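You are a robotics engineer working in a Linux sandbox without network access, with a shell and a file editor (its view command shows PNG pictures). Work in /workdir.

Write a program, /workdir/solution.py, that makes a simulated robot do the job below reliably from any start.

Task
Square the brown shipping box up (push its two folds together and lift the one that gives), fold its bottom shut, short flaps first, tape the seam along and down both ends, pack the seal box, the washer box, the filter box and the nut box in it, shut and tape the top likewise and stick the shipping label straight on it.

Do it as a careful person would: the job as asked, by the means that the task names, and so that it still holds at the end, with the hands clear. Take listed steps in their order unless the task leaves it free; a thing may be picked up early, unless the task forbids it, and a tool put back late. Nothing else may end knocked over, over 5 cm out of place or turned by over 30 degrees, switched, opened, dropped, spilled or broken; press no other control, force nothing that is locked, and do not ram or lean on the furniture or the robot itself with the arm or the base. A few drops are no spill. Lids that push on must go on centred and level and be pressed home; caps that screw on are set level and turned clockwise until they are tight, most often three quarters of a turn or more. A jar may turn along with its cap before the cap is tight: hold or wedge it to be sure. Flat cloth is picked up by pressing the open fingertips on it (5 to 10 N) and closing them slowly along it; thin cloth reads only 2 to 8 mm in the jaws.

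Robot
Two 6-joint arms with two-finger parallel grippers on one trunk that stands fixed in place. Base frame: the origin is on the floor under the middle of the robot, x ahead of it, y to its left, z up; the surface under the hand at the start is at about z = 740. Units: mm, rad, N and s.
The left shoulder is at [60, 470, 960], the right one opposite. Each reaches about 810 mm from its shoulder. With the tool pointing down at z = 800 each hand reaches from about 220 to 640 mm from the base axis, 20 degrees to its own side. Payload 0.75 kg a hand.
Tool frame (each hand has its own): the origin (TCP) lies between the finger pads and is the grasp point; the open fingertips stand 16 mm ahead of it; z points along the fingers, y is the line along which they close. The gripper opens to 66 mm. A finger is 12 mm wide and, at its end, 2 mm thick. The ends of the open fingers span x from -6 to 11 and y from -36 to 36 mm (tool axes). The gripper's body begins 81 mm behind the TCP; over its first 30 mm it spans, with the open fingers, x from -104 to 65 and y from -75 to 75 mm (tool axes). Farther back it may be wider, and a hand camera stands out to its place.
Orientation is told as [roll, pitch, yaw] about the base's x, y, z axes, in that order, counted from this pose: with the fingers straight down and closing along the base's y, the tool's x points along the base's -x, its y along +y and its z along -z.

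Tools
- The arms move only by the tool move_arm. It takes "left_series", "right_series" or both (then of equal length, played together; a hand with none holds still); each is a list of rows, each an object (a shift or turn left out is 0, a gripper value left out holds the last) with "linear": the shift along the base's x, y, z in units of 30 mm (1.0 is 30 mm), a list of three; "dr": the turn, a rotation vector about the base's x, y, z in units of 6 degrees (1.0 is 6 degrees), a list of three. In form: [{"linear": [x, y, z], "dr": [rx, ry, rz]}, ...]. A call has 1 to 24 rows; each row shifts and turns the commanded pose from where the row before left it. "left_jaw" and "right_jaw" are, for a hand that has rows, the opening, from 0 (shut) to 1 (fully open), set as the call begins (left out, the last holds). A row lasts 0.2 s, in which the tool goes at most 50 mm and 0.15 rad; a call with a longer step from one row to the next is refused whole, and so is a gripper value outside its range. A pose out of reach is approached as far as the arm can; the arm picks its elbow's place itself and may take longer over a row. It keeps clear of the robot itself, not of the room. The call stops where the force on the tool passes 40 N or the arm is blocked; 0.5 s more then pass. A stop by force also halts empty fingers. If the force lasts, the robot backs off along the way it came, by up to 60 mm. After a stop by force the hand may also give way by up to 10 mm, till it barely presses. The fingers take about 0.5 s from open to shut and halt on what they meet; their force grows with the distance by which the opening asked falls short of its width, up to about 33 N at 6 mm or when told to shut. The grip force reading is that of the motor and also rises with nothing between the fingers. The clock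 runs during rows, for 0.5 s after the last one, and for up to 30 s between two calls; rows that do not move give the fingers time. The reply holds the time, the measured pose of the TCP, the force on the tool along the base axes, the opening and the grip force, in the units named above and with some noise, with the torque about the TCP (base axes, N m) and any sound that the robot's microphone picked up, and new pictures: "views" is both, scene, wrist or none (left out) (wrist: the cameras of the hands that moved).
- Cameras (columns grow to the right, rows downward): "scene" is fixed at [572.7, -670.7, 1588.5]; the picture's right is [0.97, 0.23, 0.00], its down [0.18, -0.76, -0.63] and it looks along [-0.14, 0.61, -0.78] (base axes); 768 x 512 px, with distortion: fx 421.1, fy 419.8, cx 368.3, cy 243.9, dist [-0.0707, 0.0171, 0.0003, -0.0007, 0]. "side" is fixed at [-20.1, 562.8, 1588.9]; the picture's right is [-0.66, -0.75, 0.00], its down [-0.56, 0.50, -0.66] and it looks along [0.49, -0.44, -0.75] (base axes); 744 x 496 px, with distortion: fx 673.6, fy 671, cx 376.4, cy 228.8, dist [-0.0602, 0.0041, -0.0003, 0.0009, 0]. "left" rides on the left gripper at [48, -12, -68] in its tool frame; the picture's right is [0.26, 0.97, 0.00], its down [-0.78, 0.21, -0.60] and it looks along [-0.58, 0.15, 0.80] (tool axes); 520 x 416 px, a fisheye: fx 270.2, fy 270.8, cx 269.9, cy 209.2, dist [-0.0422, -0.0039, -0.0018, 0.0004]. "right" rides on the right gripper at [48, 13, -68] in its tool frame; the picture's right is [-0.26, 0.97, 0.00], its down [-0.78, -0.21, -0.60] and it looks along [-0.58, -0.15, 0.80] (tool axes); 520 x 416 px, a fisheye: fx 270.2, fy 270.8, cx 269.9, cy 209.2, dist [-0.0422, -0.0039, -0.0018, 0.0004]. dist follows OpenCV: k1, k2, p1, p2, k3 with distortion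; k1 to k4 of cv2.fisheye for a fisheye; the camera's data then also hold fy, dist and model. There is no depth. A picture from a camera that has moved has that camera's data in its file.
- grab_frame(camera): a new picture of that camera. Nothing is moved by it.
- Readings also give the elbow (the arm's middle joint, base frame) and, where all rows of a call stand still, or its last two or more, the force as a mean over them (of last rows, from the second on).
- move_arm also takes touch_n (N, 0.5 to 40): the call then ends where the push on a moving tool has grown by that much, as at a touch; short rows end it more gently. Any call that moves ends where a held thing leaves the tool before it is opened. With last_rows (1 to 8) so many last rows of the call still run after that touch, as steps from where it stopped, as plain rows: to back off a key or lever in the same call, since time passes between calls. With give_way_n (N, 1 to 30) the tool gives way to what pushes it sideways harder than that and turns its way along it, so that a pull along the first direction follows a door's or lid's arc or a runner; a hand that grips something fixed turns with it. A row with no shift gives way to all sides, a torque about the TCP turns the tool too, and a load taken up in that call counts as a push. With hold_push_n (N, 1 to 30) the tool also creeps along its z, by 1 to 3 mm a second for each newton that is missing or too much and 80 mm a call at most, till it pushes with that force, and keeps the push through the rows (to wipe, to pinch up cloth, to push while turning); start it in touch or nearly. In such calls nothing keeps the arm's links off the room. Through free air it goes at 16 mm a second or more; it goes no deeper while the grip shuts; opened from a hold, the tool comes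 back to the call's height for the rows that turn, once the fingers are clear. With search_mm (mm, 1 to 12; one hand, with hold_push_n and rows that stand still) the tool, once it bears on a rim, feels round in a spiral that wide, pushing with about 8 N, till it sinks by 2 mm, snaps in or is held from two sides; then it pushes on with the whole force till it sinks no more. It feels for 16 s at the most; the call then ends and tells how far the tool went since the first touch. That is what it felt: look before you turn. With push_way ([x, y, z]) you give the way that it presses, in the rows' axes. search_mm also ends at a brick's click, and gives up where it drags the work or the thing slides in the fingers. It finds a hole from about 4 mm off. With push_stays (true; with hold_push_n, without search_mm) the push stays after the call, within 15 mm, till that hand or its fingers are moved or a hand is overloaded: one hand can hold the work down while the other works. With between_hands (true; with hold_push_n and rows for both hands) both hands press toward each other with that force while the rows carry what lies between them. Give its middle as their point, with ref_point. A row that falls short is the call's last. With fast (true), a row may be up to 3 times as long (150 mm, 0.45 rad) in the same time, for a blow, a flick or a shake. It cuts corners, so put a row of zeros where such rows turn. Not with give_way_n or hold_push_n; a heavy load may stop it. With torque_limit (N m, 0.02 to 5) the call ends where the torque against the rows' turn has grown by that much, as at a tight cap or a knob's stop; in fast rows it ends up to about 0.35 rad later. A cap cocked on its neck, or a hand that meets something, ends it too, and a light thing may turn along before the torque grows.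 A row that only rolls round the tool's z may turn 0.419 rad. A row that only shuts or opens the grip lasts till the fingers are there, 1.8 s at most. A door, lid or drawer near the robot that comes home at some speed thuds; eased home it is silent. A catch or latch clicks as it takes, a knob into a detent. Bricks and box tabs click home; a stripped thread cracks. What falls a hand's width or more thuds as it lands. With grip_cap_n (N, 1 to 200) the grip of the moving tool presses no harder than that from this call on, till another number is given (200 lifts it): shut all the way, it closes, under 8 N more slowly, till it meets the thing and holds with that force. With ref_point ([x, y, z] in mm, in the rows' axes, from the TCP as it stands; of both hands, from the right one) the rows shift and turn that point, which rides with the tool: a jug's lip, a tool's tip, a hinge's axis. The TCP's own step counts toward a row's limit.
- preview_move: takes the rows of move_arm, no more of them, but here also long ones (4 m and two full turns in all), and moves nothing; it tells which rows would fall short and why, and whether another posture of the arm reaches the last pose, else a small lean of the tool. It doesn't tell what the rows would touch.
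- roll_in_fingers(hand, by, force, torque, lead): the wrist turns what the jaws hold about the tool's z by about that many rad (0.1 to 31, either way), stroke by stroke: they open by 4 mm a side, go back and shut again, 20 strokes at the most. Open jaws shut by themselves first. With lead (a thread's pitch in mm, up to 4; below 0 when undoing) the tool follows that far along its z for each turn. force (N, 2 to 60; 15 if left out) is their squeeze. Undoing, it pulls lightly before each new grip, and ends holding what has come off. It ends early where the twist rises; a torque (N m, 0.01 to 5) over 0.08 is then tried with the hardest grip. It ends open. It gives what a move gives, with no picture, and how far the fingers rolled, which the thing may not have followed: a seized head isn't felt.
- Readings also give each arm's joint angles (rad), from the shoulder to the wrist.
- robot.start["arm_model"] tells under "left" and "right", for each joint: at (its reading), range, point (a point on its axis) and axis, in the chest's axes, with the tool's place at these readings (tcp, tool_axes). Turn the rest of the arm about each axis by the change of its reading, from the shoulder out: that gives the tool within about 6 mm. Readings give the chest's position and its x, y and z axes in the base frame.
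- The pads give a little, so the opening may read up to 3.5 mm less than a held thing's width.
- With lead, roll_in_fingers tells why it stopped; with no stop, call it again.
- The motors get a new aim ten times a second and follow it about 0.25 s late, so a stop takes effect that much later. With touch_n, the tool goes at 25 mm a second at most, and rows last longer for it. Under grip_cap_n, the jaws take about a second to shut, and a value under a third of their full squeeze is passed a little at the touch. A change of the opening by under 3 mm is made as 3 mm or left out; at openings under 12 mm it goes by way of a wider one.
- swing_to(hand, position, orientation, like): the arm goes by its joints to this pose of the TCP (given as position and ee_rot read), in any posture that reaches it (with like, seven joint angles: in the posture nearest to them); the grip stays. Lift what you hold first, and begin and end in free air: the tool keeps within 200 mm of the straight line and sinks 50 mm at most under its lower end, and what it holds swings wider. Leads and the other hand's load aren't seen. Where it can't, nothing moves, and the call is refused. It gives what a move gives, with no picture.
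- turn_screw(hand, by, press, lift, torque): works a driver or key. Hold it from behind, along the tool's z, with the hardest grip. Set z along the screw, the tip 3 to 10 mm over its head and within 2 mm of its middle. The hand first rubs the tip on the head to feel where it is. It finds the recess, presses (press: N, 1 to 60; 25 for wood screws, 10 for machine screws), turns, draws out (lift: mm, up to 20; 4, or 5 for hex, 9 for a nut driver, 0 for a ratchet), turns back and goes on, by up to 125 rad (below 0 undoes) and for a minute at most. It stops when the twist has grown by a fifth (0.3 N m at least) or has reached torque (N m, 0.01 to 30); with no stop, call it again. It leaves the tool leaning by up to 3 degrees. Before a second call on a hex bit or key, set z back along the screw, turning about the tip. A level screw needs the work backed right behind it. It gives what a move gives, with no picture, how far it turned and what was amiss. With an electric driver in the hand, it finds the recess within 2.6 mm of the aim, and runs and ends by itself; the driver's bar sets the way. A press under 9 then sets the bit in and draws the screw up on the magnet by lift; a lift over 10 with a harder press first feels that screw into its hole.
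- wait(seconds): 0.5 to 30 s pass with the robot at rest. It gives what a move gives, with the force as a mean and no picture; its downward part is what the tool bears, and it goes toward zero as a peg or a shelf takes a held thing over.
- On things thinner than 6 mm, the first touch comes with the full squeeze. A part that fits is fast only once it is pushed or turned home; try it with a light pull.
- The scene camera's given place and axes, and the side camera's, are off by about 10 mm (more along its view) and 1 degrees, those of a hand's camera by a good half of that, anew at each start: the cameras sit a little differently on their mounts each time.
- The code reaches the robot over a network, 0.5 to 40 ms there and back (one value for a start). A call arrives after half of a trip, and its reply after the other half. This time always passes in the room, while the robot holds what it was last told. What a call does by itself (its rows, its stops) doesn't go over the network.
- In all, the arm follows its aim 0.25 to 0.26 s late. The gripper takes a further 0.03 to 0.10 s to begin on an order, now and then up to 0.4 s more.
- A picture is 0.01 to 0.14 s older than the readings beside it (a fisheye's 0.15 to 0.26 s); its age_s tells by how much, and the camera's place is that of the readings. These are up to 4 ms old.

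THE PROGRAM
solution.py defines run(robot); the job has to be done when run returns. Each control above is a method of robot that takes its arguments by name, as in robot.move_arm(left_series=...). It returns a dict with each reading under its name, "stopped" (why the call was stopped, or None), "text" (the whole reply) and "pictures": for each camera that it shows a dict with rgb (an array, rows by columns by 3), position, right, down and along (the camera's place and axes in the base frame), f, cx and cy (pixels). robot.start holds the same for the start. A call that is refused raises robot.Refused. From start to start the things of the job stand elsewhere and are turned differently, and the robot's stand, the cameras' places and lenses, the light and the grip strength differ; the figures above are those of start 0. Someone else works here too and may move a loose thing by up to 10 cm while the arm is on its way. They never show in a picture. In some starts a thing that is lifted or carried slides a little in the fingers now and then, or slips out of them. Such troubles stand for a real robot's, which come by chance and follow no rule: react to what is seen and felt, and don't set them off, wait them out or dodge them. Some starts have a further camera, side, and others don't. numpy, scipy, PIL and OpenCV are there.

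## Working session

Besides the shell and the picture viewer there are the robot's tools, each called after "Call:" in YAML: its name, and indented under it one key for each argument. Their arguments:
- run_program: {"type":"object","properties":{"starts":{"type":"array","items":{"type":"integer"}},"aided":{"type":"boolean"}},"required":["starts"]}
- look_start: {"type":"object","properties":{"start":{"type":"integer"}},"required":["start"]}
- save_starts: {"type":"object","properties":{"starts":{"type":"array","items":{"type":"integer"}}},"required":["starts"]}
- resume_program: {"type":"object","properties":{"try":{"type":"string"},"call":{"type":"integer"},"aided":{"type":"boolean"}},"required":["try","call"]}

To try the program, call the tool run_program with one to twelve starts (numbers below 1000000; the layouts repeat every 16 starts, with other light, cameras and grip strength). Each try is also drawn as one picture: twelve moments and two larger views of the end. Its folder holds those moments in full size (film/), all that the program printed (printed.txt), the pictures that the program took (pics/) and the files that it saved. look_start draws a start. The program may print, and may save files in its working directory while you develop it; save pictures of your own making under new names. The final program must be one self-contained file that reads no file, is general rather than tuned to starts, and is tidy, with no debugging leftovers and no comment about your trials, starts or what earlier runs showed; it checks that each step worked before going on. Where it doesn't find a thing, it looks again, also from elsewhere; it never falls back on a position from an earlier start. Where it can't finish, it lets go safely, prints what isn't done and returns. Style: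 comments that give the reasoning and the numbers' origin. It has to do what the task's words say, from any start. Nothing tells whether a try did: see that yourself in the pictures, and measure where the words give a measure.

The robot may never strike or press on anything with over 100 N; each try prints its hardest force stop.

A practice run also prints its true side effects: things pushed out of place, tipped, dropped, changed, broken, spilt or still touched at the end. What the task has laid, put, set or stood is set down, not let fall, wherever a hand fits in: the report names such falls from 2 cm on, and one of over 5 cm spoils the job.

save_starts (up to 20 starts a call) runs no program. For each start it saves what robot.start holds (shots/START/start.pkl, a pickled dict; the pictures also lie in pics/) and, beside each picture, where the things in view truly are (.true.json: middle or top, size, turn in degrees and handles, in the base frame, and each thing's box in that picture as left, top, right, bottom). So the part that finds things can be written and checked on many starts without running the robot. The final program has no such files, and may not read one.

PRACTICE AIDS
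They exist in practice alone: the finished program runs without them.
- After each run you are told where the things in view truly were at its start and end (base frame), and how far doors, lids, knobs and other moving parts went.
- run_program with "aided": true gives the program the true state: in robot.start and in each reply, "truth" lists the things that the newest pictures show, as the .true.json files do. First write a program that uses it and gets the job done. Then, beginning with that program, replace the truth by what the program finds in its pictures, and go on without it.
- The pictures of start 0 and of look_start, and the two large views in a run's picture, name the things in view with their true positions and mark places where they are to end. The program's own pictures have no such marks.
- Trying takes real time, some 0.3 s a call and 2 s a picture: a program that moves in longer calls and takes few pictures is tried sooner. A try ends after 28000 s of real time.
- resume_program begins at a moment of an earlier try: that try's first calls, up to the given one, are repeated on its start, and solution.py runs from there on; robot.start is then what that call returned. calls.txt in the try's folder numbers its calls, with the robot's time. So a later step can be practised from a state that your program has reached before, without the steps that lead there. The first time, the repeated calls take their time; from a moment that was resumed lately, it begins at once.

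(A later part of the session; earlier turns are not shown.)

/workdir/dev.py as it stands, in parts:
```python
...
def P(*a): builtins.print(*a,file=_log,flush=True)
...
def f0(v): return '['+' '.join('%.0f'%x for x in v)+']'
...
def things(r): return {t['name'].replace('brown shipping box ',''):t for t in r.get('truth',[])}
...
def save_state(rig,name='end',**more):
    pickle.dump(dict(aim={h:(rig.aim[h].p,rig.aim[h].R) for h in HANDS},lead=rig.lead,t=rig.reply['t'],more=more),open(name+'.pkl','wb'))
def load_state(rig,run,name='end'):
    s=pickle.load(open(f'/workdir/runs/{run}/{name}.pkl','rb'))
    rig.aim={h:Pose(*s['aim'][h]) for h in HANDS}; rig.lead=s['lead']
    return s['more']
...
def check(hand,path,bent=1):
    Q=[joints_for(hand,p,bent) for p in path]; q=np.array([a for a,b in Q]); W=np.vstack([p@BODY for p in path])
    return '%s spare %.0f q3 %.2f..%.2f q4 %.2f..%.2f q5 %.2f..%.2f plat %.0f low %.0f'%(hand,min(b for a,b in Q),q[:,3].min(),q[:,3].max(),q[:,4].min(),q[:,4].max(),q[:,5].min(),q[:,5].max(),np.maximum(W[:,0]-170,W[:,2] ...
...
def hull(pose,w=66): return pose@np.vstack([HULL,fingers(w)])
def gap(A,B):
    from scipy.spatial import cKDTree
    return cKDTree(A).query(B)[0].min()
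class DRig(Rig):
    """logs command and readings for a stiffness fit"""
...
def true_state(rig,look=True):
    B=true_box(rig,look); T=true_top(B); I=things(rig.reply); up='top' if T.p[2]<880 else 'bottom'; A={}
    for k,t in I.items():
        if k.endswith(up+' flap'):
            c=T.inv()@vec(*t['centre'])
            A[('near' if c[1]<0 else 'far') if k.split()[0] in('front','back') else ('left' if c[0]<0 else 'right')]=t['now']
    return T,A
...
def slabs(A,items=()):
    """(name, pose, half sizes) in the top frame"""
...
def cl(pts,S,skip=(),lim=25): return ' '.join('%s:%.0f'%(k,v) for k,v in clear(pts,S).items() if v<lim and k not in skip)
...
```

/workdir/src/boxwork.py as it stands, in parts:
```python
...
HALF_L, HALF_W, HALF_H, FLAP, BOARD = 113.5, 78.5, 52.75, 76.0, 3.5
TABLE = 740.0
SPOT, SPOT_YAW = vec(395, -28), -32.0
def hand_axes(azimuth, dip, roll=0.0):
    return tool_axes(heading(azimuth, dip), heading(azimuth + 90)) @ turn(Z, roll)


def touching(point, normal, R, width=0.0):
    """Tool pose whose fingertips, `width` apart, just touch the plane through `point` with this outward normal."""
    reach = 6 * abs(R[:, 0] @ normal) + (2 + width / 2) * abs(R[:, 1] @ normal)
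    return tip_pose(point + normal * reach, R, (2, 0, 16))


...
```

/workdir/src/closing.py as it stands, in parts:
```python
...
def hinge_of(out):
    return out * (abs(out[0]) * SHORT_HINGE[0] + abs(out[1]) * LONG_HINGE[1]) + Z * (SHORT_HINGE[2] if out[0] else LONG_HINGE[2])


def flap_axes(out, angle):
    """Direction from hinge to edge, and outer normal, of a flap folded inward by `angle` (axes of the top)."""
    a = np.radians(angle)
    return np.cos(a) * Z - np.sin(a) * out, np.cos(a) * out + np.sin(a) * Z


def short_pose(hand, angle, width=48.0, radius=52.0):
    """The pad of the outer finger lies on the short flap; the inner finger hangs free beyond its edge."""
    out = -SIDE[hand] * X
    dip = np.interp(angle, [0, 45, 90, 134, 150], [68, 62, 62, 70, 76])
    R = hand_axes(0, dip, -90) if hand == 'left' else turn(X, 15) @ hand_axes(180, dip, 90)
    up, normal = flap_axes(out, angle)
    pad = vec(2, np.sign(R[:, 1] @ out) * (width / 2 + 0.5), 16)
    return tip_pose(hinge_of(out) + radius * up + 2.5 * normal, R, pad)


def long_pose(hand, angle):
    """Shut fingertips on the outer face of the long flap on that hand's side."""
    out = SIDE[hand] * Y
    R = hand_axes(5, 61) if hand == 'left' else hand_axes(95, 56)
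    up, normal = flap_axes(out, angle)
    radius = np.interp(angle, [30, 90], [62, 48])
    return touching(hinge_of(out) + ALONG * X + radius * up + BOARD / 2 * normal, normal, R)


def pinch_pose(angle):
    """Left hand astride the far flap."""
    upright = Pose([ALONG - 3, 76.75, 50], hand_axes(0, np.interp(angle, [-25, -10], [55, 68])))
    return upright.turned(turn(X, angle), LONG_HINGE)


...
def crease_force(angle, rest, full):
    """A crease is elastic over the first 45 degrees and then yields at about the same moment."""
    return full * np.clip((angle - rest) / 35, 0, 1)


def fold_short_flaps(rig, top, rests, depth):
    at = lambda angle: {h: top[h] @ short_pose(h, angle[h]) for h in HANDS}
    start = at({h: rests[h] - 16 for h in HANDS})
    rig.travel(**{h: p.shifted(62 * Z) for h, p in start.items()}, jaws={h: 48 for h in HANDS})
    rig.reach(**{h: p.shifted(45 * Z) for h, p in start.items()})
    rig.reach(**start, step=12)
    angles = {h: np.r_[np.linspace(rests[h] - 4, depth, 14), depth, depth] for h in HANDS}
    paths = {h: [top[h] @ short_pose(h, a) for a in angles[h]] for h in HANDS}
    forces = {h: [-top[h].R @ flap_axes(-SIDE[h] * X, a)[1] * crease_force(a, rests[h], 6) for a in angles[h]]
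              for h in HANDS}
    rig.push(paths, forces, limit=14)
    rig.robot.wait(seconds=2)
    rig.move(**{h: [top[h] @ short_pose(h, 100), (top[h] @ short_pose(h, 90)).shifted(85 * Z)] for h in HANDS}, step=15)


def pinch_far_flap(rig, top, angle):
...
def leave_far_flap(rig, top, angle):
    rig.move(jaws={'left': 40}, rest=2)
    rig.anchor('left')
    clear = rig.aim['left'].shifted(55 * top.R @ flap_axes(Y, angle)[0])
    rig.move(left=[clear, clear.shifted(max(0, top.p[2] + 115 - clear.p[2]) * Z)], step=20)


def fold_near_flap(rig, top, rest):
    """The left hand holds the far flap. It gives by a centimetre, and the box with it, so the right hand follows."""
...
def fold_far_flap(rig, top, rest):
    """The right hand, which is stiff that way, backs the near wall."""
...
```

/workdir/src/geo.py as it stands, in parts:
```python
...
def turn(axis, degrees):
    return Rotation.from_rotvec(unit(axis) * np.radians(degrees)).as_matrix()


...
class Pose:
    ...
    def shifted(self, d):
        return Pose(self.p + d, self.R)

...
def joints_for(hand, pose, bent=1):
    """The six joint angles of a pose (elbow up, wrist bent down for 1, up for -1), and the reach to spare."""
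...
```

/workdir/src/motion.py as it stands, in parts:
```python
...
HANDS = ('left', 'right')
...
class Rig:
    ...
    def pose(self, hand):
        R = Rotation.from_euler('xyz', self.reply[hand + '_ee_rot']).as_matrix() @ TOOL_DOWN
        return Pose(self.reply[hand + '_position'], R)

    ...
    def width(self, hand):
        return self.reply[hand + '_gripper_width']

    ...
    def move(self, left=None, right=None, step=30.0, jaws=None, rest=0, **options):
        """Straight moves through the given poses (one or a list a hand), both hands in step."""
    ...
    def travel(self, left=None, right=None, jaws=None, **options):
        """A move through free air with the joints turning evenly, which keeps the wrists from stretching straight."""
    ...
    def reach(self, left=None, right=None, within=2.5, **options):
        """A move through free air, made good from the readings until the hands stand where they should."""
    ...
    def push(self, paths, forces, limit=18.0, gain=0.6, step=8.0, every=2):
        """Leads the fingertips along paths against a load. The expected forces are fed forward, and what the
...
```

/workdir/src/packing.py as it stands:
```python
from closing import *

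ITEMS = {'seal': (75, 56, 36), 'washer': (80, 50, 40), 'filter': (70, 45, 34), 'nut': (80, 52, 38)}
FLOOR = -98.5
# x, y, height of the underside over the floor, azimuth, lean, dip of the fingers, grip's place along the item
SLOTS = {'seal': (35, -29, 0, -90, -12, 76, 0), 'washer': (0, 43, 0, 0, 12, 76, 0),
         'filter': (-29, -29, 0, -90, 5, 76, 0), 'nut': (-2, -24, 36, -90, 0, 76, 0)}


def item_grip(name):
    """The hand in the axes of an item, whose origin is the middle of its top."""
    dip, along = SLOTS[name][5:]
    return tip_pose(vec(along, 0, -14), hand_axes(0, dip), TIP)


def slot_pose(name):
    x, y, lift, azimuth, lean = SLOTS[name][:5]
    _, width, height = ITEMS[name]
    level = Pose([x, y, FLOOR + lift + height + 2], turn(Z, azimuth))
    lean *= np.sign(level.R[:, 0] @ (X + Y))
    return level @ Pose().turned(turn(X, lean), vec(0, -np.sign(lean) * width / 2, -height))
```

```bash
cd /workdir; python3 - <<'E'
import re
s=open('src/closing.py').read()
a=s.index('def short_pose'); b=s.index('def long_pose')
s=s[:a]+'''def short_pose(hand, angle):
    """Shut fingertips on the outer face of the short flap on that hand's side. The two grippers' racks lie along the
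    seam, so the left hand, which has reach to spare, leans out of the way; both lean 10 degrees sideways, which lifts
    the bulky end of the camera mount over the upright long flaps."""
    out = -SIDE[hand] * X
    if hand == 'left':
        R = turn(X, -10) @ hand_axes(0, np.interp(angle, [90, 150], [62, 79]), 90)
    else:
        R = turn(X, 10) @ hand_axes(180, np.interp(angle, [90, 150], [81, 86]), 90)
    up, normal = flap_axes(out, angle)
    radius = np.interp(angle, [0, 50], [58, 46])
    return touching(hinge_of(out) + radius * up + BOARD / 2 * normal - SIDE[hand] * 16 * Y, normal, R)


'''+s[b:]
s=s.replace("rig.travel(**{h: p.shifted(62 * Z) for h, p in start.items()}, jaws={h: 48 for h in HANDS})","rig.travel(**{h: p.shifted(55 * Z) for h, p in start.items()}, jaws={h: 0 for h in HANDS})")
s=s.replace("rig.reach(**{h: p.shifted(45 * Z) for h, p in start.items()})","rig.reach(**{h: p.shifted(35 * Z) for h, p in start.items()})")
s=s.replace("    rig.robot.wait(seconds=2)\n    rig.move(**{h: [top[h] @ short_pose(h, 100)","    rig.note('deep')\n    rig.move(**{h: [top[h] @ short_pose(h, 120), top[h] @ short_pose(h, 90)")
s=s.replace("crease_force(a, rests[h], 6)","crease_force(a, rests[h], 7)").replace("rig.push(paths, forces, limit=14)","rig.push(paths, forces, limit=15)")
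open('src/closing.py','w').write(s)
s=open('src/packing.py').read()
a=s.index("SLOTS = "); b=s.index("def item_grip")
s=s[:a]+'''SLOTS = {'seal': (36, -32, 0, -90, -12, 76, 0), 'washer': (0, 41, 0, 0, 15, 76, 0),
         'filter': (-29, -32, 0, -90, 3, 76, 0), 'nut': (-2, -28, 36, -90, 0, 76, 0)}
PACKING_SPOT = vec(380, -5)


'''+s[b:]
s+='''

def pick_pose(item, name):
    """Of the two ways round and a few leans, the grip that is most upright and well within reach."""
    def cost(pose, lean):
        q, spare = joints_for('left', pose.shifted(40 * Z))
        return abs(lean) + 2 * max(0, 15 - spare) + 3 * abs(q[5])

    options = [(item @ Pose(R=turn(Z, way) @ turn(X, lean)) @ item_grip(name), lean)
               for way in (0, 180) for lean in (0, 5, -5, 10, -10, 15, -15)]
    return min(options, key=lambda option: cost(*option))[0]


def over_flaps(pose):
    return Pose([*pose.p[:2], TABLE + 222], pose.R)


def pick_item(rig, grip):
    back = lambda d: grip.shifted(d * Z)
    rig.reach(left=back(25), within=1.5, jaws={'left': 66})
    rig.reach(left=grip, step=8)
    rig.move(jaws={'left': 0}, rest=4, grip_cap_n=14)
    rig.move(left=back(50), step=15)


def place_item(rig, top, name):
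    slot = top @ slot_pose(name) @ item_grip(name)
    rig.reach(left=slot.shifted(55 * Z), step=20)
    rig.reach(left=slot, step=8, within=2)
    rig.move(jaws={'left': rig.width('left') + 8}, rest=3)
    rig.move(left=[slot @ Pose(-25 * Z), over_flaps(slot @ Pose(-25 * Z))], step=25)


def close_gap(rig, top):
    """Draws the seal box up to the filter box, across the gap that the finger needed between them."""
    R = turn(X, -10) @ hand_axes(0, 72)
    at = lambda x, z: top @ touching(vec(x, -32, z), X, R)
    rig.travel(left=at(76, 40), jaws={'left': 0})
    rig.reach(left=[at(76, -40), at(76, -76)], step=20)
    rig.reach(left=at(48, -76), step=8)
    rig.move(left=[at(60, -76), at(60, 60)], step=25)
'''
open('src/packing.py','w').write(s)
E
cat > tmp/a.py <<'E'
from dev import *
from packing import *
A=dict(near=0,far=0)
for z in (919.75,845.5):
  T=Pose([*SPOT,z],turn(Z,SPOT_YAW))
  for h in HANDS:
        path=[short_pose(h,a) for a in (-16,0,45,90,120,152)]
        print(z,check(h,[T@p for p in path]+[T@path[0].shifted(55*Z)]),'|',' / '.join(cl(hull(p,0),slabs(A),lim=16) for p in path[2:]))
print([round(gap(hull(short_pose('left',a),0),hull(short_pose('right',a),0))) for a in (45,60,90,105,120,135,152)])
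R = turn(X, -10) @ hand_axes(0, 72)
T=Pose([380,-5,845.5],turn(Z,SPOT_YAW))
for x in (76,48):
    p=touching(vec(x,-32,-76),X,R); print(check('left',[T@p,T@p.shifted(140*Z)]),cl(hull(p,0),slabs(dict(left=0,right=0,near=-45,far=-45))))
E
./py tmp/a.py
```

```text
919.75 left spare 113 q3 -0.22..0.07 q4 0.69..0.95 q5 -1.10..-0.78 plat 119 low 939 |  / far:12 / far:9 / leftW:1 near:5 far:9
919.75 right spare -31 q3 0.12..0.22 q4 1.29..1.90 q5 -0.33..-0.30 plat 220 low 943 |  / near:12 / near:9 / rightW:6 near:9 far:6
845.5 left spare 126 q3 -0.29..0.09 q4 0.49..0.76 q5 -1.12..-0.69 plat 61 low 865 |  / far:12 / far:9 / leftW:1 near:5 far:9
845.5 right spare -3 q3 0.13..0.22 q4 1.11..1.80 q5 -0.40..-0.33 plat 220 low 869 |  / near:12 / near:9 / rightW:6 near:9 far:6
[82, 68, 52, 42, 38, 40, 50]
left spare -0 q3 0.03..0.04 q4 0.98..1.47 q5 0.41..0.43 plat 177 low 822 rightW:23 right:-2 nearW:19 near:5 farW:17 far:18
left spare 25 q3 0.03..0.03 q4 0.85..1.19 q5 0.43..0.44 plat 153 low 822 right:-1 nearW:19 near:5 farW:17 far:18
```

```bash
cd /workdir; cat > tmp/a.py <<'E'
from dev import *
from packing import *
for spot,yaw in (((395,-28),-32),((395,-28),-50),((395,-28),-60),((390,-45),-50),((420,-20),-60),((420,-20),-70)):
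  T=Pose([*spot,919.75],turn(Z,yaw))
  print(spot,yaw,[[round(joints_for(h,T@short_pose(h,a))[1]) for a in (-16,0,45,90,152)] for h in HANDS])
T=Pose([380,-5,845.5],turn(Z,SPOT_YAW))
for R,y in ((turn(X, -13) @ hand_axes(0, 66),-22),(turn(X, -15) @ hand_axes(0, 68),-28),(turn(Y,-25)@hand_axes(-90,78),-32),(hand_axes(-40,62),-32),(hand_axes(-25,64),-32)):
  for x in (76,48):
    p=touching(vec(x,y,-74),X,R); print(check('left',[T@p,T@p.shifted(140*Z)]),cl(hull(p,0),slabs(dict(left=0,right=0,near=-45,far=-45))))
E
./py tmp/a.py
```

```text
(395, -28) -32 [[169, 156, 139, 138, 113], [-9, -5, 13, 27, 37]]
(395, -28) -50 [[189, 174, 152, 150, 119], [39, 38, 47, 58, 69]]
(395, -28) -60 [[187, 171, 149, 147, 115], [65, 62, 65, 73, 85]]
(390, -45) -50 [[179, 163, 141, 139, 108], [51, 51, 61, 72, 83]]
(420, -20) -60 [[178, 162, 140, 138, 106], [42, 39, 43, 51, 62]]
(420, -20) -70 [[163, 149, 129, 127, 97], [68, 62, 60, 66, 78]]
left spare 28 q3 0.04..0.06 q4 0.71..1.04 q5 0.40..0.42 plat 171 low 814 rightW:23 right:-1 nearW:21 near:15 farW:3 far:3
left spare 53 q3 0.04..0.05 q4 0.61..0.94 q5 0.42..0.44 plat 153 low 814 right:1 nearW:21 near:15 farW:3 far:3
left spare 22 q3 0.09..0.12 q4 0.76..1.10 q5 0.36..0.41 plat 177 low 815 rightW:23 right:-1 nearW:24 near:16 farW:5 far:6
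left spare 47 q3 0.09..0.13 q4 0.65..0.98 q5 0.37..0.42 plat 154 low 815 right:-1 nearW:24 near:16 farW:5 far:6
left spare 30 q3 0.03..0.04 q4 0.69..1.02 q5 -1.23..-1.22 plat 135 low 822 right:2 near:-2 farW:22 far:22
left spare 54 q3 0.02..0.03 q4 0.59..0.92 q5 -1.21..-1.20 plat 111 low 822 near:-2 farW:22 far:22
left spare 23 q3 0.18..0.23 q4 0.75..1.08 q5 -0.46..-0.38 plat 168 low 814 rightW:22 right:-1 nearW:18 near:18 farW:11 far:11
left spare 48 q3 0.18..0.25 q4 0.64..0.96 q5 -0.48..-0.38 plat 144 low 814 right:11 nearW:18 near:18 farW:11 far:11
left spare 20 q3 0.01..0.02 q4 0.77..1.11 q5 -0.04..-0.03 plat 161 low 817 rightW:23 right:-1 nearW:5 near:4 farW:15 far:16
left spare 44 q3 0.00..0.00 q4 0.66..0.99 q5 -0.01..-0.01 plat 138 low 817 right:6 nearW:5 near:4 farW:15 far:16
```

```bash
cd /workdir; python3 - <<'E'
s=open('src/packing.py').read()
s=s[:s.index('\n\ndef close_gap')]
s=s.replace("'seal': (36, -32, 0, -90, -12, 76, 0)","'seal': (23, -32, 0, -90, -6, 76, 0)").replace("'filter': (-29, -32, 0, -90, 3, 76, 0)","'filter': (-34, -32, 3, -90, 6, 76, 0)").replace("(-2, -28, 36,","(0, -28, 36,")
s=s.replace("vec(along, 0, -14)","vec(along, 0, -13)")
open('src/packing.py','w').write(s)
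E
cat > solution.py <<'E'
import sys
sys.path.insert(0,'/workdir')
from dev import *
from packing import *
def run(robot):
    rig=DRig(robot); S=load_state(rig,'052_start4','splayed')
    both=lambda T:{h:T for h in HANDS}
    T,A=true_state(rig)
    rig.move(right=rig.aim['right'].shifted(vec(-20,-170,40)))
    I=things(rig.reply)
    for n in ITEMS:
        t=I[n+' box']; K=Pose(vec(*t['centre'])+Z*ITEMS[n][2]/2,turn(Z,t['yaw']))
        g=pick_pose(K,n)
        rig.travel(left=[over_flaps(g),g.shifted(60*Z)],jaws={'left':66})
        pick_item(rig,g)
        rig.travel(left=[over_flaps(g),over_flaps(T@slot_pose(n)@item_grip(n))])
        place_item(rig,T,n)
        T2,_=true_state(rig); J=things(rig.reply)
        P([(k,f0(T2.inv()@vec(*J[k+' box']['centre'])),J[k+' box']['tilt'],round(J[k+' box']['yaw']+30)) for k in ITEMS if k+' box' in J and J[k+' box']['centre'][1]<150])
    rig.move(jaws={'left':44},grip_cap_n=200); robot.grab_frame(camera='left')
    T,A=true_state(rig); save_state(rig,'packed'); T2=Pose([*SPOT,T.p[2]],turn(Z,SPOT_YAW))
    pinch_far_flap(rig,T,A['far']); rig.note('pinched')
    rig.reach(left=T2@pinch_pose(A['far']),step=10); leave_far_flap(rig,T2,A['far'])
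    T,A=true_state(rig); save_state(rig,'placed')
    fold_short_flaps(rig,both(T),A,150)
    T,A=true_state(rig); save_state(rig,'short')
    if min(A['left'],A['right'])<80: return
    pinch_far_flap(rig,T,A['far']); rig.note('pinched')
    fold_near_flap(rig,both(T),A['near']); leave_far_flap(rig,T,A['far'])
    T,A=true_state(rig); save_state(rig,'near')
    if A['near']<30: return
    fold_far_flap(rig,both(T),A['far'])
    T,A=true_state(rig); save_state(rig,'broken')
E
./py -c "import solution"
```

```text
(no output)
```

Call:
resume_program:
  try: "052_start4"
  call: 295
  aided: true

```text
start 4: the program ran to its end; ended at 648 s after 123 calls; force stops 0; side effects: none; picture: runs/056_start4/film.png
truly, at the start (base frame, mm): brown shipping box middle [410.0, 50.0, 742.0], turned -90.0 degrees; seal box middle [631.0, 421.0, 764.0], turned 150.0 degrees; brown shipping box inside top [365.0, 50.0, 818.0], turned -90.0 degrees; washer box middle [579.0, 336.0, 766.0], turned 145.0 degrees; filter box middle [521.0, 489.0, 763.0], turned 147.0 degrees; nut box middle [468.0, 405.0, 765.0], turned 151.0 degrees; shipping label middle [450.0, -450.0, 821.0], turned -90.0 degrees; brown shipping box back bottom flap middle [321.0, -100.0, 751.0], turned to 0.0 degrees (shut 90.0, open 0.0); brown shipping box back wall middle [410.0, -100.0, 751.0], turned to 178.0 degrees (shut 90.0, open 0.0); brown shipping box front bottom flap middle [321.0, 50.0, 742.0], turned to 0.0 degrees (shut 90.0, open 0.0); brown shipping box left bottom flap middle [325.0, 85.0, 748.0], turned to 0.0 degrees (shut 90.0, open 0.0); brown shipping box back top flap middle [499.0, -100.0, 751.0], turned to 0.0 degrees (shut 90.0, open 0.0); brown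 shipping box left wall middle [410.0, 85.0, 748.0], turned to 2.0 degrees (shut 90.0, open 0.0); brown shipping box front top flap middle [499.0, 50.0, 742.0], turned to 0.0 degrees (shut 90.0, open 0.0); brown shipping box left top flap middle [495.0, 85.0, 748.0], turned to 0.0 degrees (shut 90.0, open 0.0); red tape gun middle [410.0, -315.0, 775.0], turned 0.0 degrees
truly, at the end (base frame, mm): brown shipping box middle [357.0, -91.0, 792.0], turned 148.0 degrees; seal box middle [401.0, -70.0, 764.0], turned 57.0 degrees; brown shipping box inside top [397.0, -26.0, 748.0], turned 148.0 degrees; washer box middle [417.0, 12.0, 765.0], turned 150.0 degrees; filter box middle [349.0, -31.0, 764.0], turned 59.0 degrees; nut box middle [377.0, -46.0, 800.0], turned 58.0 degrees; shipping label middle [450.0, -450.0, 821.0], turned -90.0 degrees; brown shipping box right top flap middle [335.0, 13.0, 846.0], turned to 79.4 degrees (shut 90.0, open 0.0); brown shipping box left top flap middle [461.0, -65.0, 843.0], turned to 83.9 degrees (shut 90.0, open 0.0); brown shipping box back top flap middle [453.0, 61.0, 871.0], turned to -43.8 degrees (shut 90.0, open 0.0); brown shipping box front top flap middle [343.0, -114.0, 870.0], turned to -45.1 degrees (shut 90.0, open 0.0); brown shipping box right wall middle [303.0, 33.0, 792.0], turned to 90.5 degrees (shut 90.0, open 0.0); brown shipping box left wall middle [493.0, -85.0, 792.0], turned to 90.5 degrees (shut 90.0, open 0.0); brown shipping box back wall middle [439.0, 39.0, 792.0], turned to 89.5 degrees (shut 90.0, open 0.0); brown shipping box left bottom flap middle [461.0, -65.0, 745.0], turned to 89.7 degrees (shut 90.0, open 0.0); brown shipping box right bottom flap middle [335.0, 13.0, 745.0], turned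 to 89.7 degrees (shut 90.0, open 0.0)
truly, parts that move: brown shipping box back bottom flap turns from 90 (shut) to 0 (open) degrees: 0 at the start, 0 to 90.1 on the way, 90 at the end; brown shipping box back wall turns from 90 (shut) to 0 (open) degrees: 178 at the start, 89.5 to 178 on the way, 89.5 at the end; brown shipping box front bottom flap turns from 90 (shut) to 0 (open) degrees: 0 at the start, 0 to 90.1 on the way, 90 at the end; brown shipping box left bottom flap turns from 90 (shut) to 0 (open) degrees: 0 at the start, 0 to 89.8 on the way, 89.7 at the end; brown shipping box back top flap turns from 90 (shut) to 0 (open) degrees: 0 at the start, -46.8 to 0 on the way, -43.8 at the end; brown shipping box left wall turns from 90 (shut) to 0 (open) degrees: 2 at the start, 2 to 90.5 on the way, 90.5 at the end; brown shipping box front top flap turns from 90 (shut) to 0 (open) degrees: 0 at the start, -45.4 to 0 on the way, -45.1 at the end; brown shipping box left top flap turns from 90 (shut) to 0 (open) degrees: 0 at the start, 0 to 153.4 on the way, 83.9 at the end
```

```bash
cd /workdir; ./last; ./states
```

```text
== 056_start4  (418 calls)
   box [401 21 792] az -30.1 H [0, 0, 1.0] sh 90 bb=90 fb=90 bt=-45 ft=-45
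   box [401 21 792] az -30.0 H [0, 0, 1.0] sh 90 fb=90 lb=90 bt=-45 ft=-45
[('seal', '[21 -29 -81]', 5, 90)]
   box [406 18 792] az -30.9 H [0, 0, 1.0] sh 90 bb=90 rb=90 bt=-44 ft=-45
[('seal', '[22 -35 -81]', 5, 90), ('washer', '[-4 43 -79]', 3, 180)]
   box [406 18 792] az -31.0 H [0, 0, 1.0] sh 90 fb=90 rb=90 bt=-44 ft=-45
[('seal', '[26 -36 -81]', 6, 88), ('washer', '[-3 42 -79]', 3, 181), ('filter', '[-39 -29 -81]', 0, 90)]
   box [406 18 792] az -31.0 H [0, 0, 1.0] sh 90 bb=90 fb=90 bt=-44 ft=-45
[('seal', '[26 -36 -81]', 6, 88), ('washer', '[-3 42 -79]', 3, 181), ('filter', '[-39 -29 -81]', 0, 90), ('nut', '[-6 -29 -45]', 1, 89)]
   box [406 18 792] az -31.0 H [0, 0, 1.0] sh 90 bb=90 fb=90 bt=-44 ft=-45
pinched l e[-0 1 -1] F[4 -1 -0] r e[-2 -4 -0] F[0 -0 -0]
   box [406 18 792] az -30.8 H [0, 0, 1.0] sh 90 bb=90 lb=90 rb=90 bt=-45
   box [397 -26 792] az -32.1 H [0, 0, 1.0] sh 90 bb=90 rb=90 bt=-44 ft=-45
deep l e[16 2 12] F[7 -4 8] r e[-15 14 3] F[-9 -0 6]
   box [398 -26 792] az -31.8 H [0, 0, 1.0] sh 90 bb=90 fb=90 lb=90 rb=90 lt=153 rt=144
   box [398 -26 792] az -31.9 H [0, 0, 1.0] sh 90 lb=90 rb=90 bt=-44 ft=-45 lt=84 rt=79
056_start4 packed@385 placed@399 short@418
```

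```bash
cd /workdir; sed -i "s/    rig.note('deep')/    rig.note('deep')\n    rig.robot.wait(seconds=6)/" src/closing.py
cat > solution.py <<'E'
import sys
sys.path.insert(0,'/workdir')
from dev import *
from packing import *
def run(robot):
    rig=DRig(robot); S=load_state(rig,'056_start4','placed')
    both=lambda T:{h:T for h in HANDS}
    T,A=true_state(rig)
    fold_short_flaps(rig,both(T),A,152)
    T,A=true_state(rig); save_state(rig,'short')
    if min(A['left'],A['right'])<80: return
    pinch_far_flap(rig,T,A['far']); rig.note('pinched')
    fold_near_flap(rig,both(T),A['near']); leave_far_flap(rig,T,A['far'])
    T,A=true_state(rig); save_state(rig,'near')
    if A['near']<30: return
    fold_far_flap(rig,both(T),A['far'])
    T,A=true_state(rig); save_state(rig,'broken')
E
```

```text
(no output)
```

Call:
resume_program:
  try: "056_start4"
  call: 399
  aided: true

```text
start 4: the program ran to its end; ended at 716 s after 72 calls; force stops 0; side effects: none; picture: runs/057_start4/film.png
truly, at the start (base frame, mm): brown shipping box middle [410.0, 50.0, 742.0], turned -90.0 degrees; seal box middle [631.0, 421.0, 764.0], turned 150.0 degrees; brown shipping box inside top [365.0, 50.0, 818.0], turned -90.0 degrees; washer box middle [579.0, 336.0, 766.0], turned 145.0 degrees; filter box middle [521.0, 489.0, 763.0], turned 147.0 degrees; nut box middle [468.0, 405.0, 765.0], turned 151.0 degrees; shipping label middle [450.0, -450.0, 821.0], turned -90.0 degrees; brown shipping box back bottom flap middle [321.0, -100.0, 751.0], turned to 0.0 degrees (shut 90.0, open 0.0); brown shipping box back wall middle [410.0, -100.0, 751.0], turned to 178.0 degrees (shut 90.0, open 0.0); brown shipping box front bottom flap middle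 [321.0, 50.0, 742.0], turned to 0.0 degrees (shut 90.0, open 0.0); brown shipping box left bottom flap middle [325.0, 85.0, 748.0], turned to 0.0 degrees (shut 90.0, open 0.0); brown shipping box back top flap middle [499.0, -100.0, 751.0], turned to 0.0 degrees (shut 90.0, open 0.0); brown shipping box left wall middle [410.0, 85.0, 748.0], turned to 2.0 degrees (shut 90.0, open 0.0); brown shipping box front top flap middle [499.0, 50.0, 742.0], turned to 0.0 degrees (shut 90.0, open 0.0); brown shipping box left top flap middle [495.0, 85.0, 748.0], turned to 0.0 degrees (shut 90.0, open 0.0); red tape gun middle [410.0, -315.0, 775.0], turned 0.0 degrees
truly, at the end (base frame, mm): brown shipping box middle [353.0, -95.0, 792.0], turned 150.0 degrees; seal box middle [396.0, -73.0, 764.0], turned 58.0 degrees; brown shipping box inside top [391.0, -29.0, 748.0], turned 150.0 degrees; washer box middle [410.0, 9.0, 765.0], turned 151.0 degrees; nut box middle [371.0, -50.0, 800.0], turned 60.0 degrees; shipping label middle [450.0, -450.0, 821.0], turned -90.0 degrees; brown shipping box back top flap middle [416.0, 11.0, 867.0], turned to 51.1 degrees (shut 90.0, open 0.0); brown shipping box front top flap middle [367.0, -70.0, 868.0], turned to 49.5 degrees (shut 90.0, open 0.0); brown shipping box right top flap middle [328.0, 8.0, 841.0], turned to 87.3 degrees (shut 90.0, open 0.0); brown shipping box left top flap middle [456.0, -66.0, 838.0], turned to 92.4 degrees (shut 90.0, open 0.0); brown shipping box back wall middle [431.0, 37.0, 792.0], turned to 89.5 degrees (shut 90.0, open 0.0); brown shipping box right wall middle [296.0, 27.0, 792.0], turned to 90.5 degrees (shut 90.0, open 0.0); brown shipping box front bottom flap middle [372.0, -62.0,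 742.0], turned to 90.0 degrees (shut 90.0, open 0.0); brown shipping box back bottom flap middle [412.0, 4.0, 742.0], turned to 90.0 degrees (shut 90.0, open 0.0); brown shipping box left wall middle [489.0, -86.0, 792.0], turned to 90.5 degrees (shut 90.0, open 0.0); brown shipping box right bottom flap middle [328.0, 8.0, 745.0], turned to 89.7 degrees (shut 90.0, open 0.0)
truly, parts that move: brown shipping box back bottom flap turns from 90 (shut) to 0 (open) degrees: 0 at the start, 0 to 90.1 on the way, 90 at the end; brown shipping box back wall turns from 90 (shut) to 0 (open) degrees: 178 at the start, 89.5 to 178 on the way, 89.5 at the end; brown shipping box front bottom flap turns from 90 (shut) to 0 (open) degrees: 0 at the start, 0 to 90.1 on the way, 90 at the end; brown shipping box left bottom flap turns from 90 (shut) to 0 (open) degrees: 0 at the start, 0 to 89.8 on the way, 89.7 at the end; brown shipping box back top flap turns from 90 (shut) to 0 (open) degrees: 0 at the start, -46.8 to 90.3 on the way, 51.1 at the end; brown shipping box left wall turns from 90 (shut) to 0 (open) degrees: 2 at the start, 2 to 90.5 on the way, 90.5 at the end; brown shipping box front top flap turns from 90 (shut) to 0 (open) degrees: 0 at the start, -45.4 to 90.4 on the way, 49.5 at the end; brown shipping box left top flap turns from 90 (shut) to 0 (open) degrees: 0 at the start, 0 to 154 on the way, 92.4 at the end
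```

```bash
cd /workdir; ./last; ./states
```

```text
== 057_start4  (471 calls)
   box [397 -26 792] az -32.1 H [0, 0, 1.0] sh 90 bb=90 rb=90 bt=-44 ft=-45
deep l e[17 -1 13] F[5 -3 5] r e[-18 18 12] F[-13 -5 5]
   box [399 -25 792] az -31.4 H [0, 0, 1.0] sh 90 bb=90 fb=90 lb=90 rb=90 lt=154 rt=144
   box [397 -24 792] az -31.7 H [0, 0, 1.0] sh 90 lb=90 rb=90 bt=-44 ft=-45 lt=93 rt=87
pinched l e[-0 0 -2] F[-7 4 -0] r e[2 -1 9] F[4 4 -1]
   box [397 -25 792] az -31.7 H [0, 0, 1.0] sh 90 bb=90 rb=90 bt=-44 ft=-45 lt=93 rt=86
near to -38 a -41 shift -1 l e[4 3 -0] F[-7 7 3] r e[-2 -2 -4] F[1 -1 -5]
   box [397 -26 792] az -31.8 H [0, 0, 1.0] sh 90 bb=90 fb=90 rb=90 bt=-44 ft=-34 lt=93 rt=86
near to -26 a -21 shift -5 l e[9 7 -1] F[-2 4 0] r e[-4 -1 -5] F[-5 -8 -0]
   box [393 -29 792] az -32.3 H [0, 0, 1.0] sh 90 bb=90 fb=90 rb=90 bt=-44 ft=-18 lt=93 rt=86
near to -6 a 10 shift -20 l e[11 7 -2] F[-2 6 0] r e[-2 -2 -6] F[-6 -8 -1]
   box [379 -39 792] az -33.8 H [0, 0, 1.0] sh 90 bb=90 fb=90 rb=90 bt=-44 ft=12 lt=93 rt=86
near to 25 a 28 shift -21 l e[8 5 -1] F[-2 4 1] r e[-1 -3 -3] F[-4 -7 1]
   box [378 -39 792] az -34.0 H [0, 0, 1.0] sh 90 bb=90 fb=90 bt=-44 ft=29 lt=93 rt=86
near to 43 a 51 shift -20 l e[4 1 -1] F[-5 4 0] r e[2 1 2] F[-5 -5 4]
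   box [378 -39 792] az -34.0 H [0, 0, 1.0] sh 90 bb=90 fb=90 bt=-44 ft=50 lt=93 rt=87
near to 66 a 76 shift -20 l e[-4 -6 -1] F[-6 2 2] r e[5 5 7] F[-2 -3 7]
   box [378 -39 792] az -34.1 H [0, 0, 1.0] sh 90 bb=90 fb=90 rb=90 bt=-45 ft=77 lt=93 rt=89
near to 90 a 89 shift -19 l e[-13 -14 -1] F[-5 -2 2] r e[6 7 20] F[0 -1 20]
   box [378 -38 792] az -34.0 H [0, 0, 1.0] sh 90 bb=90 fb=90 rb=90 bt=-45 ft=90 lt=93 rt=90
   box [391 -31 792] az -32.9 H [0, 0, 1.0] sh 90 fb=90 rb=90 bt=-45 ft=50 lt=93 rt=87
far down l e[12 -2 17] F[8 -5 13] r e[-1 -2 -5] F[-3 -6 1]
   box [393 -31 792] az -30.3 H [0, 0, 1.0] sh 90 bb=90 fb=90 rb=90 bt=90 ft=50 lt=92 rt=90
   box [392 -29 792] az -30.3 H [0, 0, 1.0] sh 90 bb=90 fb=90 rb=90 bt=51 ft=50 lt=92 rt=87
057_start4 short@420 near@445 broken@471
```

```bash
cd /workdir; for r in 041 047 048; do echo == $r; grep -v "^   box\|truebox" runs/${r}_start4/log.txt | cut -c1-170; done
```

```text
== 041
   grip p [-196.4 35.2 -3.8] delta 39.6 twist -1.3 w 21.7
 cmd [125 -4 -55] read [126 -1 -54] true [127 -0 -54] tau 0 lean 1 dl 39 tw -2 F[1 3 -8] w21.7 bb=90 fb=89
 cmd [110 -4 -55] read [126 -2 -53] true [128 -0 -54] tau 2 lean 1 dl 39 tw -2 F[4 -1 -9] w21.7 bb=90 fb=89
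 cmd [100 -4 -55] read [123 -2 -53] true [126 0 -54] tau 3 lean 1 dl 39 tw -2 F[5 -1 -7] w21.7 bb=90 fb=89
 cmd [90 -4 -55] read [119 -1 -51] true [125 0 -53] tau 4 lean 1 dl 39 tw -3 F[7 -11 -9] w21.8 bb=90 fb=89
 cmd [80 -4 -55] read [116 -0 -51] true [125 0 -53] tau 5 lean 1 dl 40 tw -3 F[6 -7 -5] w21.9 bb=90 fb=89
 cmd [80 -4 -45] read [115 -2 -43] true [126 1 -45] tau 6 lean 1 dl 39 tw -4 F[7 -7 -9] w21.9 bb=90 fb=89
   >> heard: rip
 cmd [80 -4 -35] read [115 -1 -30] true [125 2 -32] tau 6 lean 1 dl 39 tw -4 F[6 -3 -5] w21.9 bb=90 fb=89
 cmd [90 -4 -20] read [114 -0 -15] true [126 2 -18] tau 6 lean 1 dl 39 tw -4 F[3 -7 -9] w22.0 bb=90 fb=89
 cmd [95 -4 -10] read [114 0 -5] true [126 3 -7] tau 5 lean 2 dl 39 tw -4 F[2 -8 -9] w22.0 bb=90 fb=89
 cmd [100 -4 -5] read [113 1 -1] true [125 3 -3] tau 5 lean 2 dl 39 tw -4 F[2 -9 -10] w22.1 bb=90 fb=89
 cmd [95 -4 -3] read [107 1 7] true [118 4 6] tau 9 lean 2 dl 39 tw -4 F[4 -11 -8] w22.0 bb=90 fb=89
 cmd [80 -4 -5] read [107 4 6] true [117 6 6] tau 15 lean 2 dl 39 tw -4 F[7 -12 -7] w21.9 bb=90 fb=89
   >> heard: rip
 cmd [50 -4 -5] read [55 5 11] true [62 5 12] tau 18 lean 2 dl 40 tw -3 F[6 -11 -5] w21.8 bb=90 fb=90
   >> heard: rip
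 cmd [20 -4 -5] read [25 6 10] true [33 6 12] tau 24 lean 2 dl 40 tw -3 F[8 -12 -5] w21.8 bb=90 fb=90
   >> heard: rip
 cmd [-10 -4 -5] read [-3 5 10] true [3 4 12] tau 23 lean 2 dl 40 tw -3 F[9 -13 -8] w21.8 bb=90 fb=90
   >> heard: rip
== 047
over l @[-81 1 59] e[0 0 0] F[2 -2 3] r @[-25 -136 45] e[-1 1 1] F[1 7 -0]
25 l @[-83 4 24] e[2 2 9] F[1 -0 8] r @[-25 -136 45] e[-1 1 1] F[2 6 0]
0 l @[-84 2 4] e[6 -1 27] F[1 -2 23] r @[-25 -136 45] e[-1 1 1] F[-0 6 0]
0 l @[-84 1 3] e[9 -3 35] F[-3 3 27] r @[-25 -136 45] e[-1 1 1] F[1 5 -1]
   grip p [-191.4 30.0 -4.6] delta 52.2 twist -0.6 w 21.8
staged r t345 [575 -103 1118] e [5.8 3.5 -21.1] 4.2 F [-16 -8 -12] w21.7 q5 1.12
   grip p [-194.8 34.8 -4.2] delta 46.2 twist -1.3 w 21.7
near r t349 [557 -100 1056] e [0.0 0.0 0.0] 0.0 F [-13 -8 -8] w21.7 q5 0.94
   grip p [-194.0 34.9 -4.3] delta 46.6 twist -1.3 w 21.7
125 -57 0 cmd [125 -0 -57] read [126 -0 -63] true [125 -1 -63] tau -0 lean -1 dl 47 tw -1 F[9 14 -2] w21.7 bb=90 fb=90
125 -57 0 cmd [90 9 -54] read [120 -1 -62] true [124 -1 -64] tau -0 lean -0 dl 46 tw -2 F[13 14 -2] w21.9 bb=90 fb=90
125 -57 0 cmd [55 17 -50] read [100 6 -59] true [127 4 -66] tau 3 lean -0 dl 47 tw -7 F[13 11 -2] w23.6 bb=90 fb=90
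125 -40 0 cmd [55 17 -32] read [100 6 -40] true [124 6 -47] tau 2 lean -0 dl 47 tw -7 F[7 -2 -10] w23.6 bb=90 fb=90
   >> heard: rip
125 -20 0 cmd [54 18 -11] read [100 9 -13] true [125 7 -21] tau 3 lean 0 dl 47 tw -7 F[-1 -13 -11] w23.6 bb=90 fb=90
125 0 0 cmd [53 18 9] read [92 16 14] true [117 15 6] tau 2 lean 1 dl 47 tw -7 F[2 -8 -4] w23.6 bb=90 fb=90
   >> heard: rip
121 8 0 cmd [72 6 -4] read [94 11 12] true [120 10 5] tau 3 lean 0 dl 47 tw -7 F[0 -2 3] w23.5 bb=90 fb=90
113 12 0 cmd [102 -5 -11] read [112 -4 -4] true [125 4 -9] tau 3 lean 1 dl 44 tw -4 F[6 9 1] w22.3 bb=90 fb=90
80 12 5 cmd [83 -9 -11] read [112 -13 -15] true [126 -3 -19] tau 11 lean -0 dl 43 tw -4 F[12 15 1] w22.3 bb=90 fb=90
   >> heard: rip
50 12 10 cmd [49 -9 -11] read [103 -18 -12] true [125 -7 -13] tau 20 lean -1 dl 43 tw -6 F[15 15 -2] w23.0 bb=90 fb=90
20 12 15 cmd [15 -8 -11] read [86 -18 -8] true [121 -8 -2] tau 29 lean -1 dl 44 tw -9 F[16 15 -1] w25.0 bb=90 fb=90
-10 12 20 cmd [-18 -8 -12] read [4 -4 6] true [36 3 12] tau 30 lean 1 dl 45 tw -8 F[4 10 4] w24.6 bb=90 fb=90
   >> heard: rip
lifted l @[-98 2 16] e[-2 3 -11] F[1 -1 -9] r @[-34 13 193] e[8 -1 22] F[1 7 7]
   >> heard: rip
over l @[-74 59 15] e[0 0 0] F[-4 0 1] r @[-38 14 195] e[4 -0 24] F[0 5 6]
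hold l @[-79 60 -2] e[6 -3 23] F[-3 3 20] r @[-38 13 195] e[4 -1 24] F[1 5 7]
-40 12 25 cmd [-52 -9 -13] read [-33 -1 12] true [-25 2 11] tau 28 lean 1 dl 46 tw -3 F[3 -7 4] w21.9 bb=90 fb=90
   >> heard: rip, rip
-80 12 35 cmd [-97 -10 -17] read [-80 0 10] true [-74 5 10] tau 37 lean 2 dl 45 tw -3 F[5 -7 2] w21.9 bb=90 fb=90
   >> heard: rip
-113 12 45 cmd [-132 -11 -22] read [-117 -2 6] true [-107 2 11] tau 48 lean 1 dl 45 tw -4 F[7 -9 2] w22.2 bb=90 fb=90
   >> heard: rip, rip
-121 8 50 cmd [-96 -7 -6] read [-95 -2 5] true [-88 2 11] tau 56 lean -0 dl 45 tw -4 F[7 -11 -4] w22.1 bb=90 fb=90
-125 0 53 cmd [-80 -2 9] read [-81 1 13] true [-80 6 13] tau 59 lean 0 dl 44 tw -2 F[8 -12 -5] w21.7 bb=90 fb=90
-125 -20 53 cmd [-76 1 -2] read [-75 6 11] true [-74 10 13] tau 62 lean 1 dl 45 tw -2 F[-3 3 3] w21.7 bb=90 fb=90
-125 -40 53 cmd [-76 1 -23] read [-74 11 5] true [-70 15 10] tau 64 lean 3 dl 45 tw -3 F[-2 1 7] w22.0 bb=90 fb=90
   >> heard: rip
-125 -60 53 cmd [-77 1 -44] read [-72 13 -6] true [-60 17 11] tau 70 lean 3 dl 45 tw -6 F[-2 2 10] w23.1 bb=90 fb=90
-125 -60 45 cmd [-71 1 -43] read [-67 15 -6] true [-51 17 12] tau 63 lean 3 dl 46 tw -7 F[-5 7 7] w23.3 bb=90 fb=90
-125 -60 35 cmd [-65 1 -44] read [-59 17 -3] true [-41 23 11] tau 54 lean 5 dl 45 tw -7 F[-4 5 10] w23.3 bb=90 fb=90
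-125 -60 28 cmd [-61 1 -46] read [-57 19 -1] true [-36 21 12] tau 48 lean 5 dl 46 tw -7 F[-4 4 13] w23.4 bb=90 fb=90
end l @[-78 60 -2] e[6 -3 23] F[-2 1 19] r @[-148 20 161] e[-8 1 40] F[-5 4 13]
ripripripripriprip, ripriprip, riprip
['stopped', 'text', 't', 'left_position', 'left_ee_rot', 'left_force', 'left_moment', 'left_gripper_width', 'left_grip_force', 'left_joint angles', 'left_elbow', 'right_p
== 048
-50 -10 25 cmd [-50 -8 -10] read [-37 -0 12] true [-32 3 11] tau 30 lean 4 dl 45 tw -3 F[0 9 7] w21.8 bb=90 fb=90
   >> heard: rip, rip
-95 -10 35 cmd [-95 -8 -10] read [-84 -1 10] true [-78 -0 11] tau 40 lean 3 dl 46 tw -3 F[4 -9 -1] w21.9 bb=90 fb=90
   >> heard: rip, rip
-125 -8 45 cmd [-125 -8 -8] read [-125 -3 4] true [-123 -1 5] tau 48 lean 3 dl 46 tw -2 F[5 -10 -5] w21.9 bb=90 fb=90
   >> heard: rip
-135 -2 50 cmd [-135 -8 -2] read [-135 -5 3] true [-134 -6 2] tau 51 lean 2 dl 46 tw -2 F[8 -10 -7] w21.7 bb=90 fb=90
-145 0 53 cmd [-145 -3 -0] read [-144 -1 4] true [-144 -2 3] tau 54 lean 2 dl 46 tw -2 F[9 -13 -7] w21.7 bb=90 fb=90
-145 -10 53 cmd [-145 0 -10] read [-146 3 -6] true [-146 4 -8] tau 54 lean 2 dl 46 tw -1 F[-2 1 0] w21.7 bb=90 fb=90
-120 -10 53 cmd [-120 -0 -10] read [-129 4 -13] true [-130 5 -16] tau 54 lean 3 dl 46 tw -1 F[-10 13 -3] w21.7 bb=90 fb=90
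-100 -10 53 cmd [-100 -0 -10] read [-124 4 -13] true [-130 2 -21] tau 51 lean 3 dl 46 tw 0 F[-14 11 -3] w22.1 bb=90 fb=90
   >> heard: rip
-85 -10 53 cmd [-85 -0 -10] read [-115 4 -13] true [-129 2 -27] tau 47 lean 3 dl 46 tw 2 F[-14 12 -3] w22.9 bb=90 fb=90
-85 -25 53 cmd [-85 -0 -25] read [-114 4 -23] true [-130 2 -39] tau 46 lean 3 dl 46 tw 3 F[-5 -0 -1] w23.1 bb=90 fb=90
-85 -40 53 cmd [-85 -0 -40] read [-113 3 -37] true [-129 -0 -53] tau 46 lean 3 dl 46 tw 3 F[-6 1 0] w23.2 bb=90 fb=90
   >> heard: rip
-85 -55 53 cmd [-85 -0 -55] read [-112 3 -52] true [-129 -0 -68] tau 46 lean 3 dl 46 tw 3 F[-6 1 0] w23.2 bb=90 fb=90
-85 -55 45 cmd [-85 -0 -55] read [-113 5 -52] true [-131 -9 -66] tau 39 lean -0 dl 50 tw 3 F[-10 8 -4] w23.3 bb=90 fb=90
-85 -55 38 cmd [-85 -0 -55] read [-117 4 -49] true [-136 -9 -62] tau 32 lean -0 dl 50 tw 3 F[-12 8 -1] w23.4 bb=90 fb=90
-85 -55 30 cmd [-85 -0 -55] read [-119 6 -44] true [-142 -9 -54] tau 23 lean -1 dl 50 tw 3 F[-12 11 1] w23.4 bb=90 fb=90
-150 -55 30 cmd [-150 -0 -55] read [-146 0 -49] true [-165 3 -61] tau 25 lean 2 dl 45 tw 3 F[5 -10 -7] w23.0 bb=90 fb=90
-160 30 30 cmd [-160 -0 30] read [-158 4 34] true [-176 7 24] tau 26 lean 2 dl 45 tw 3 F[6 -13 -11] w23.0 bb=90 fb=90
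end l @[-77 62 -2] e[6 -3 23] F[-3 1 19] r @[-223 17 208] e[-2 2 3] F[6 -13 -11]
rip, riprip, ripripriprip
['stopped', 'text', 't', 'left_position', 'left_ee_rot', 'left_force', 'left_moment', 'left_gripper_width', 'left_grip_force', 'left_joint angles', 'left_elbow', 'right_p
```

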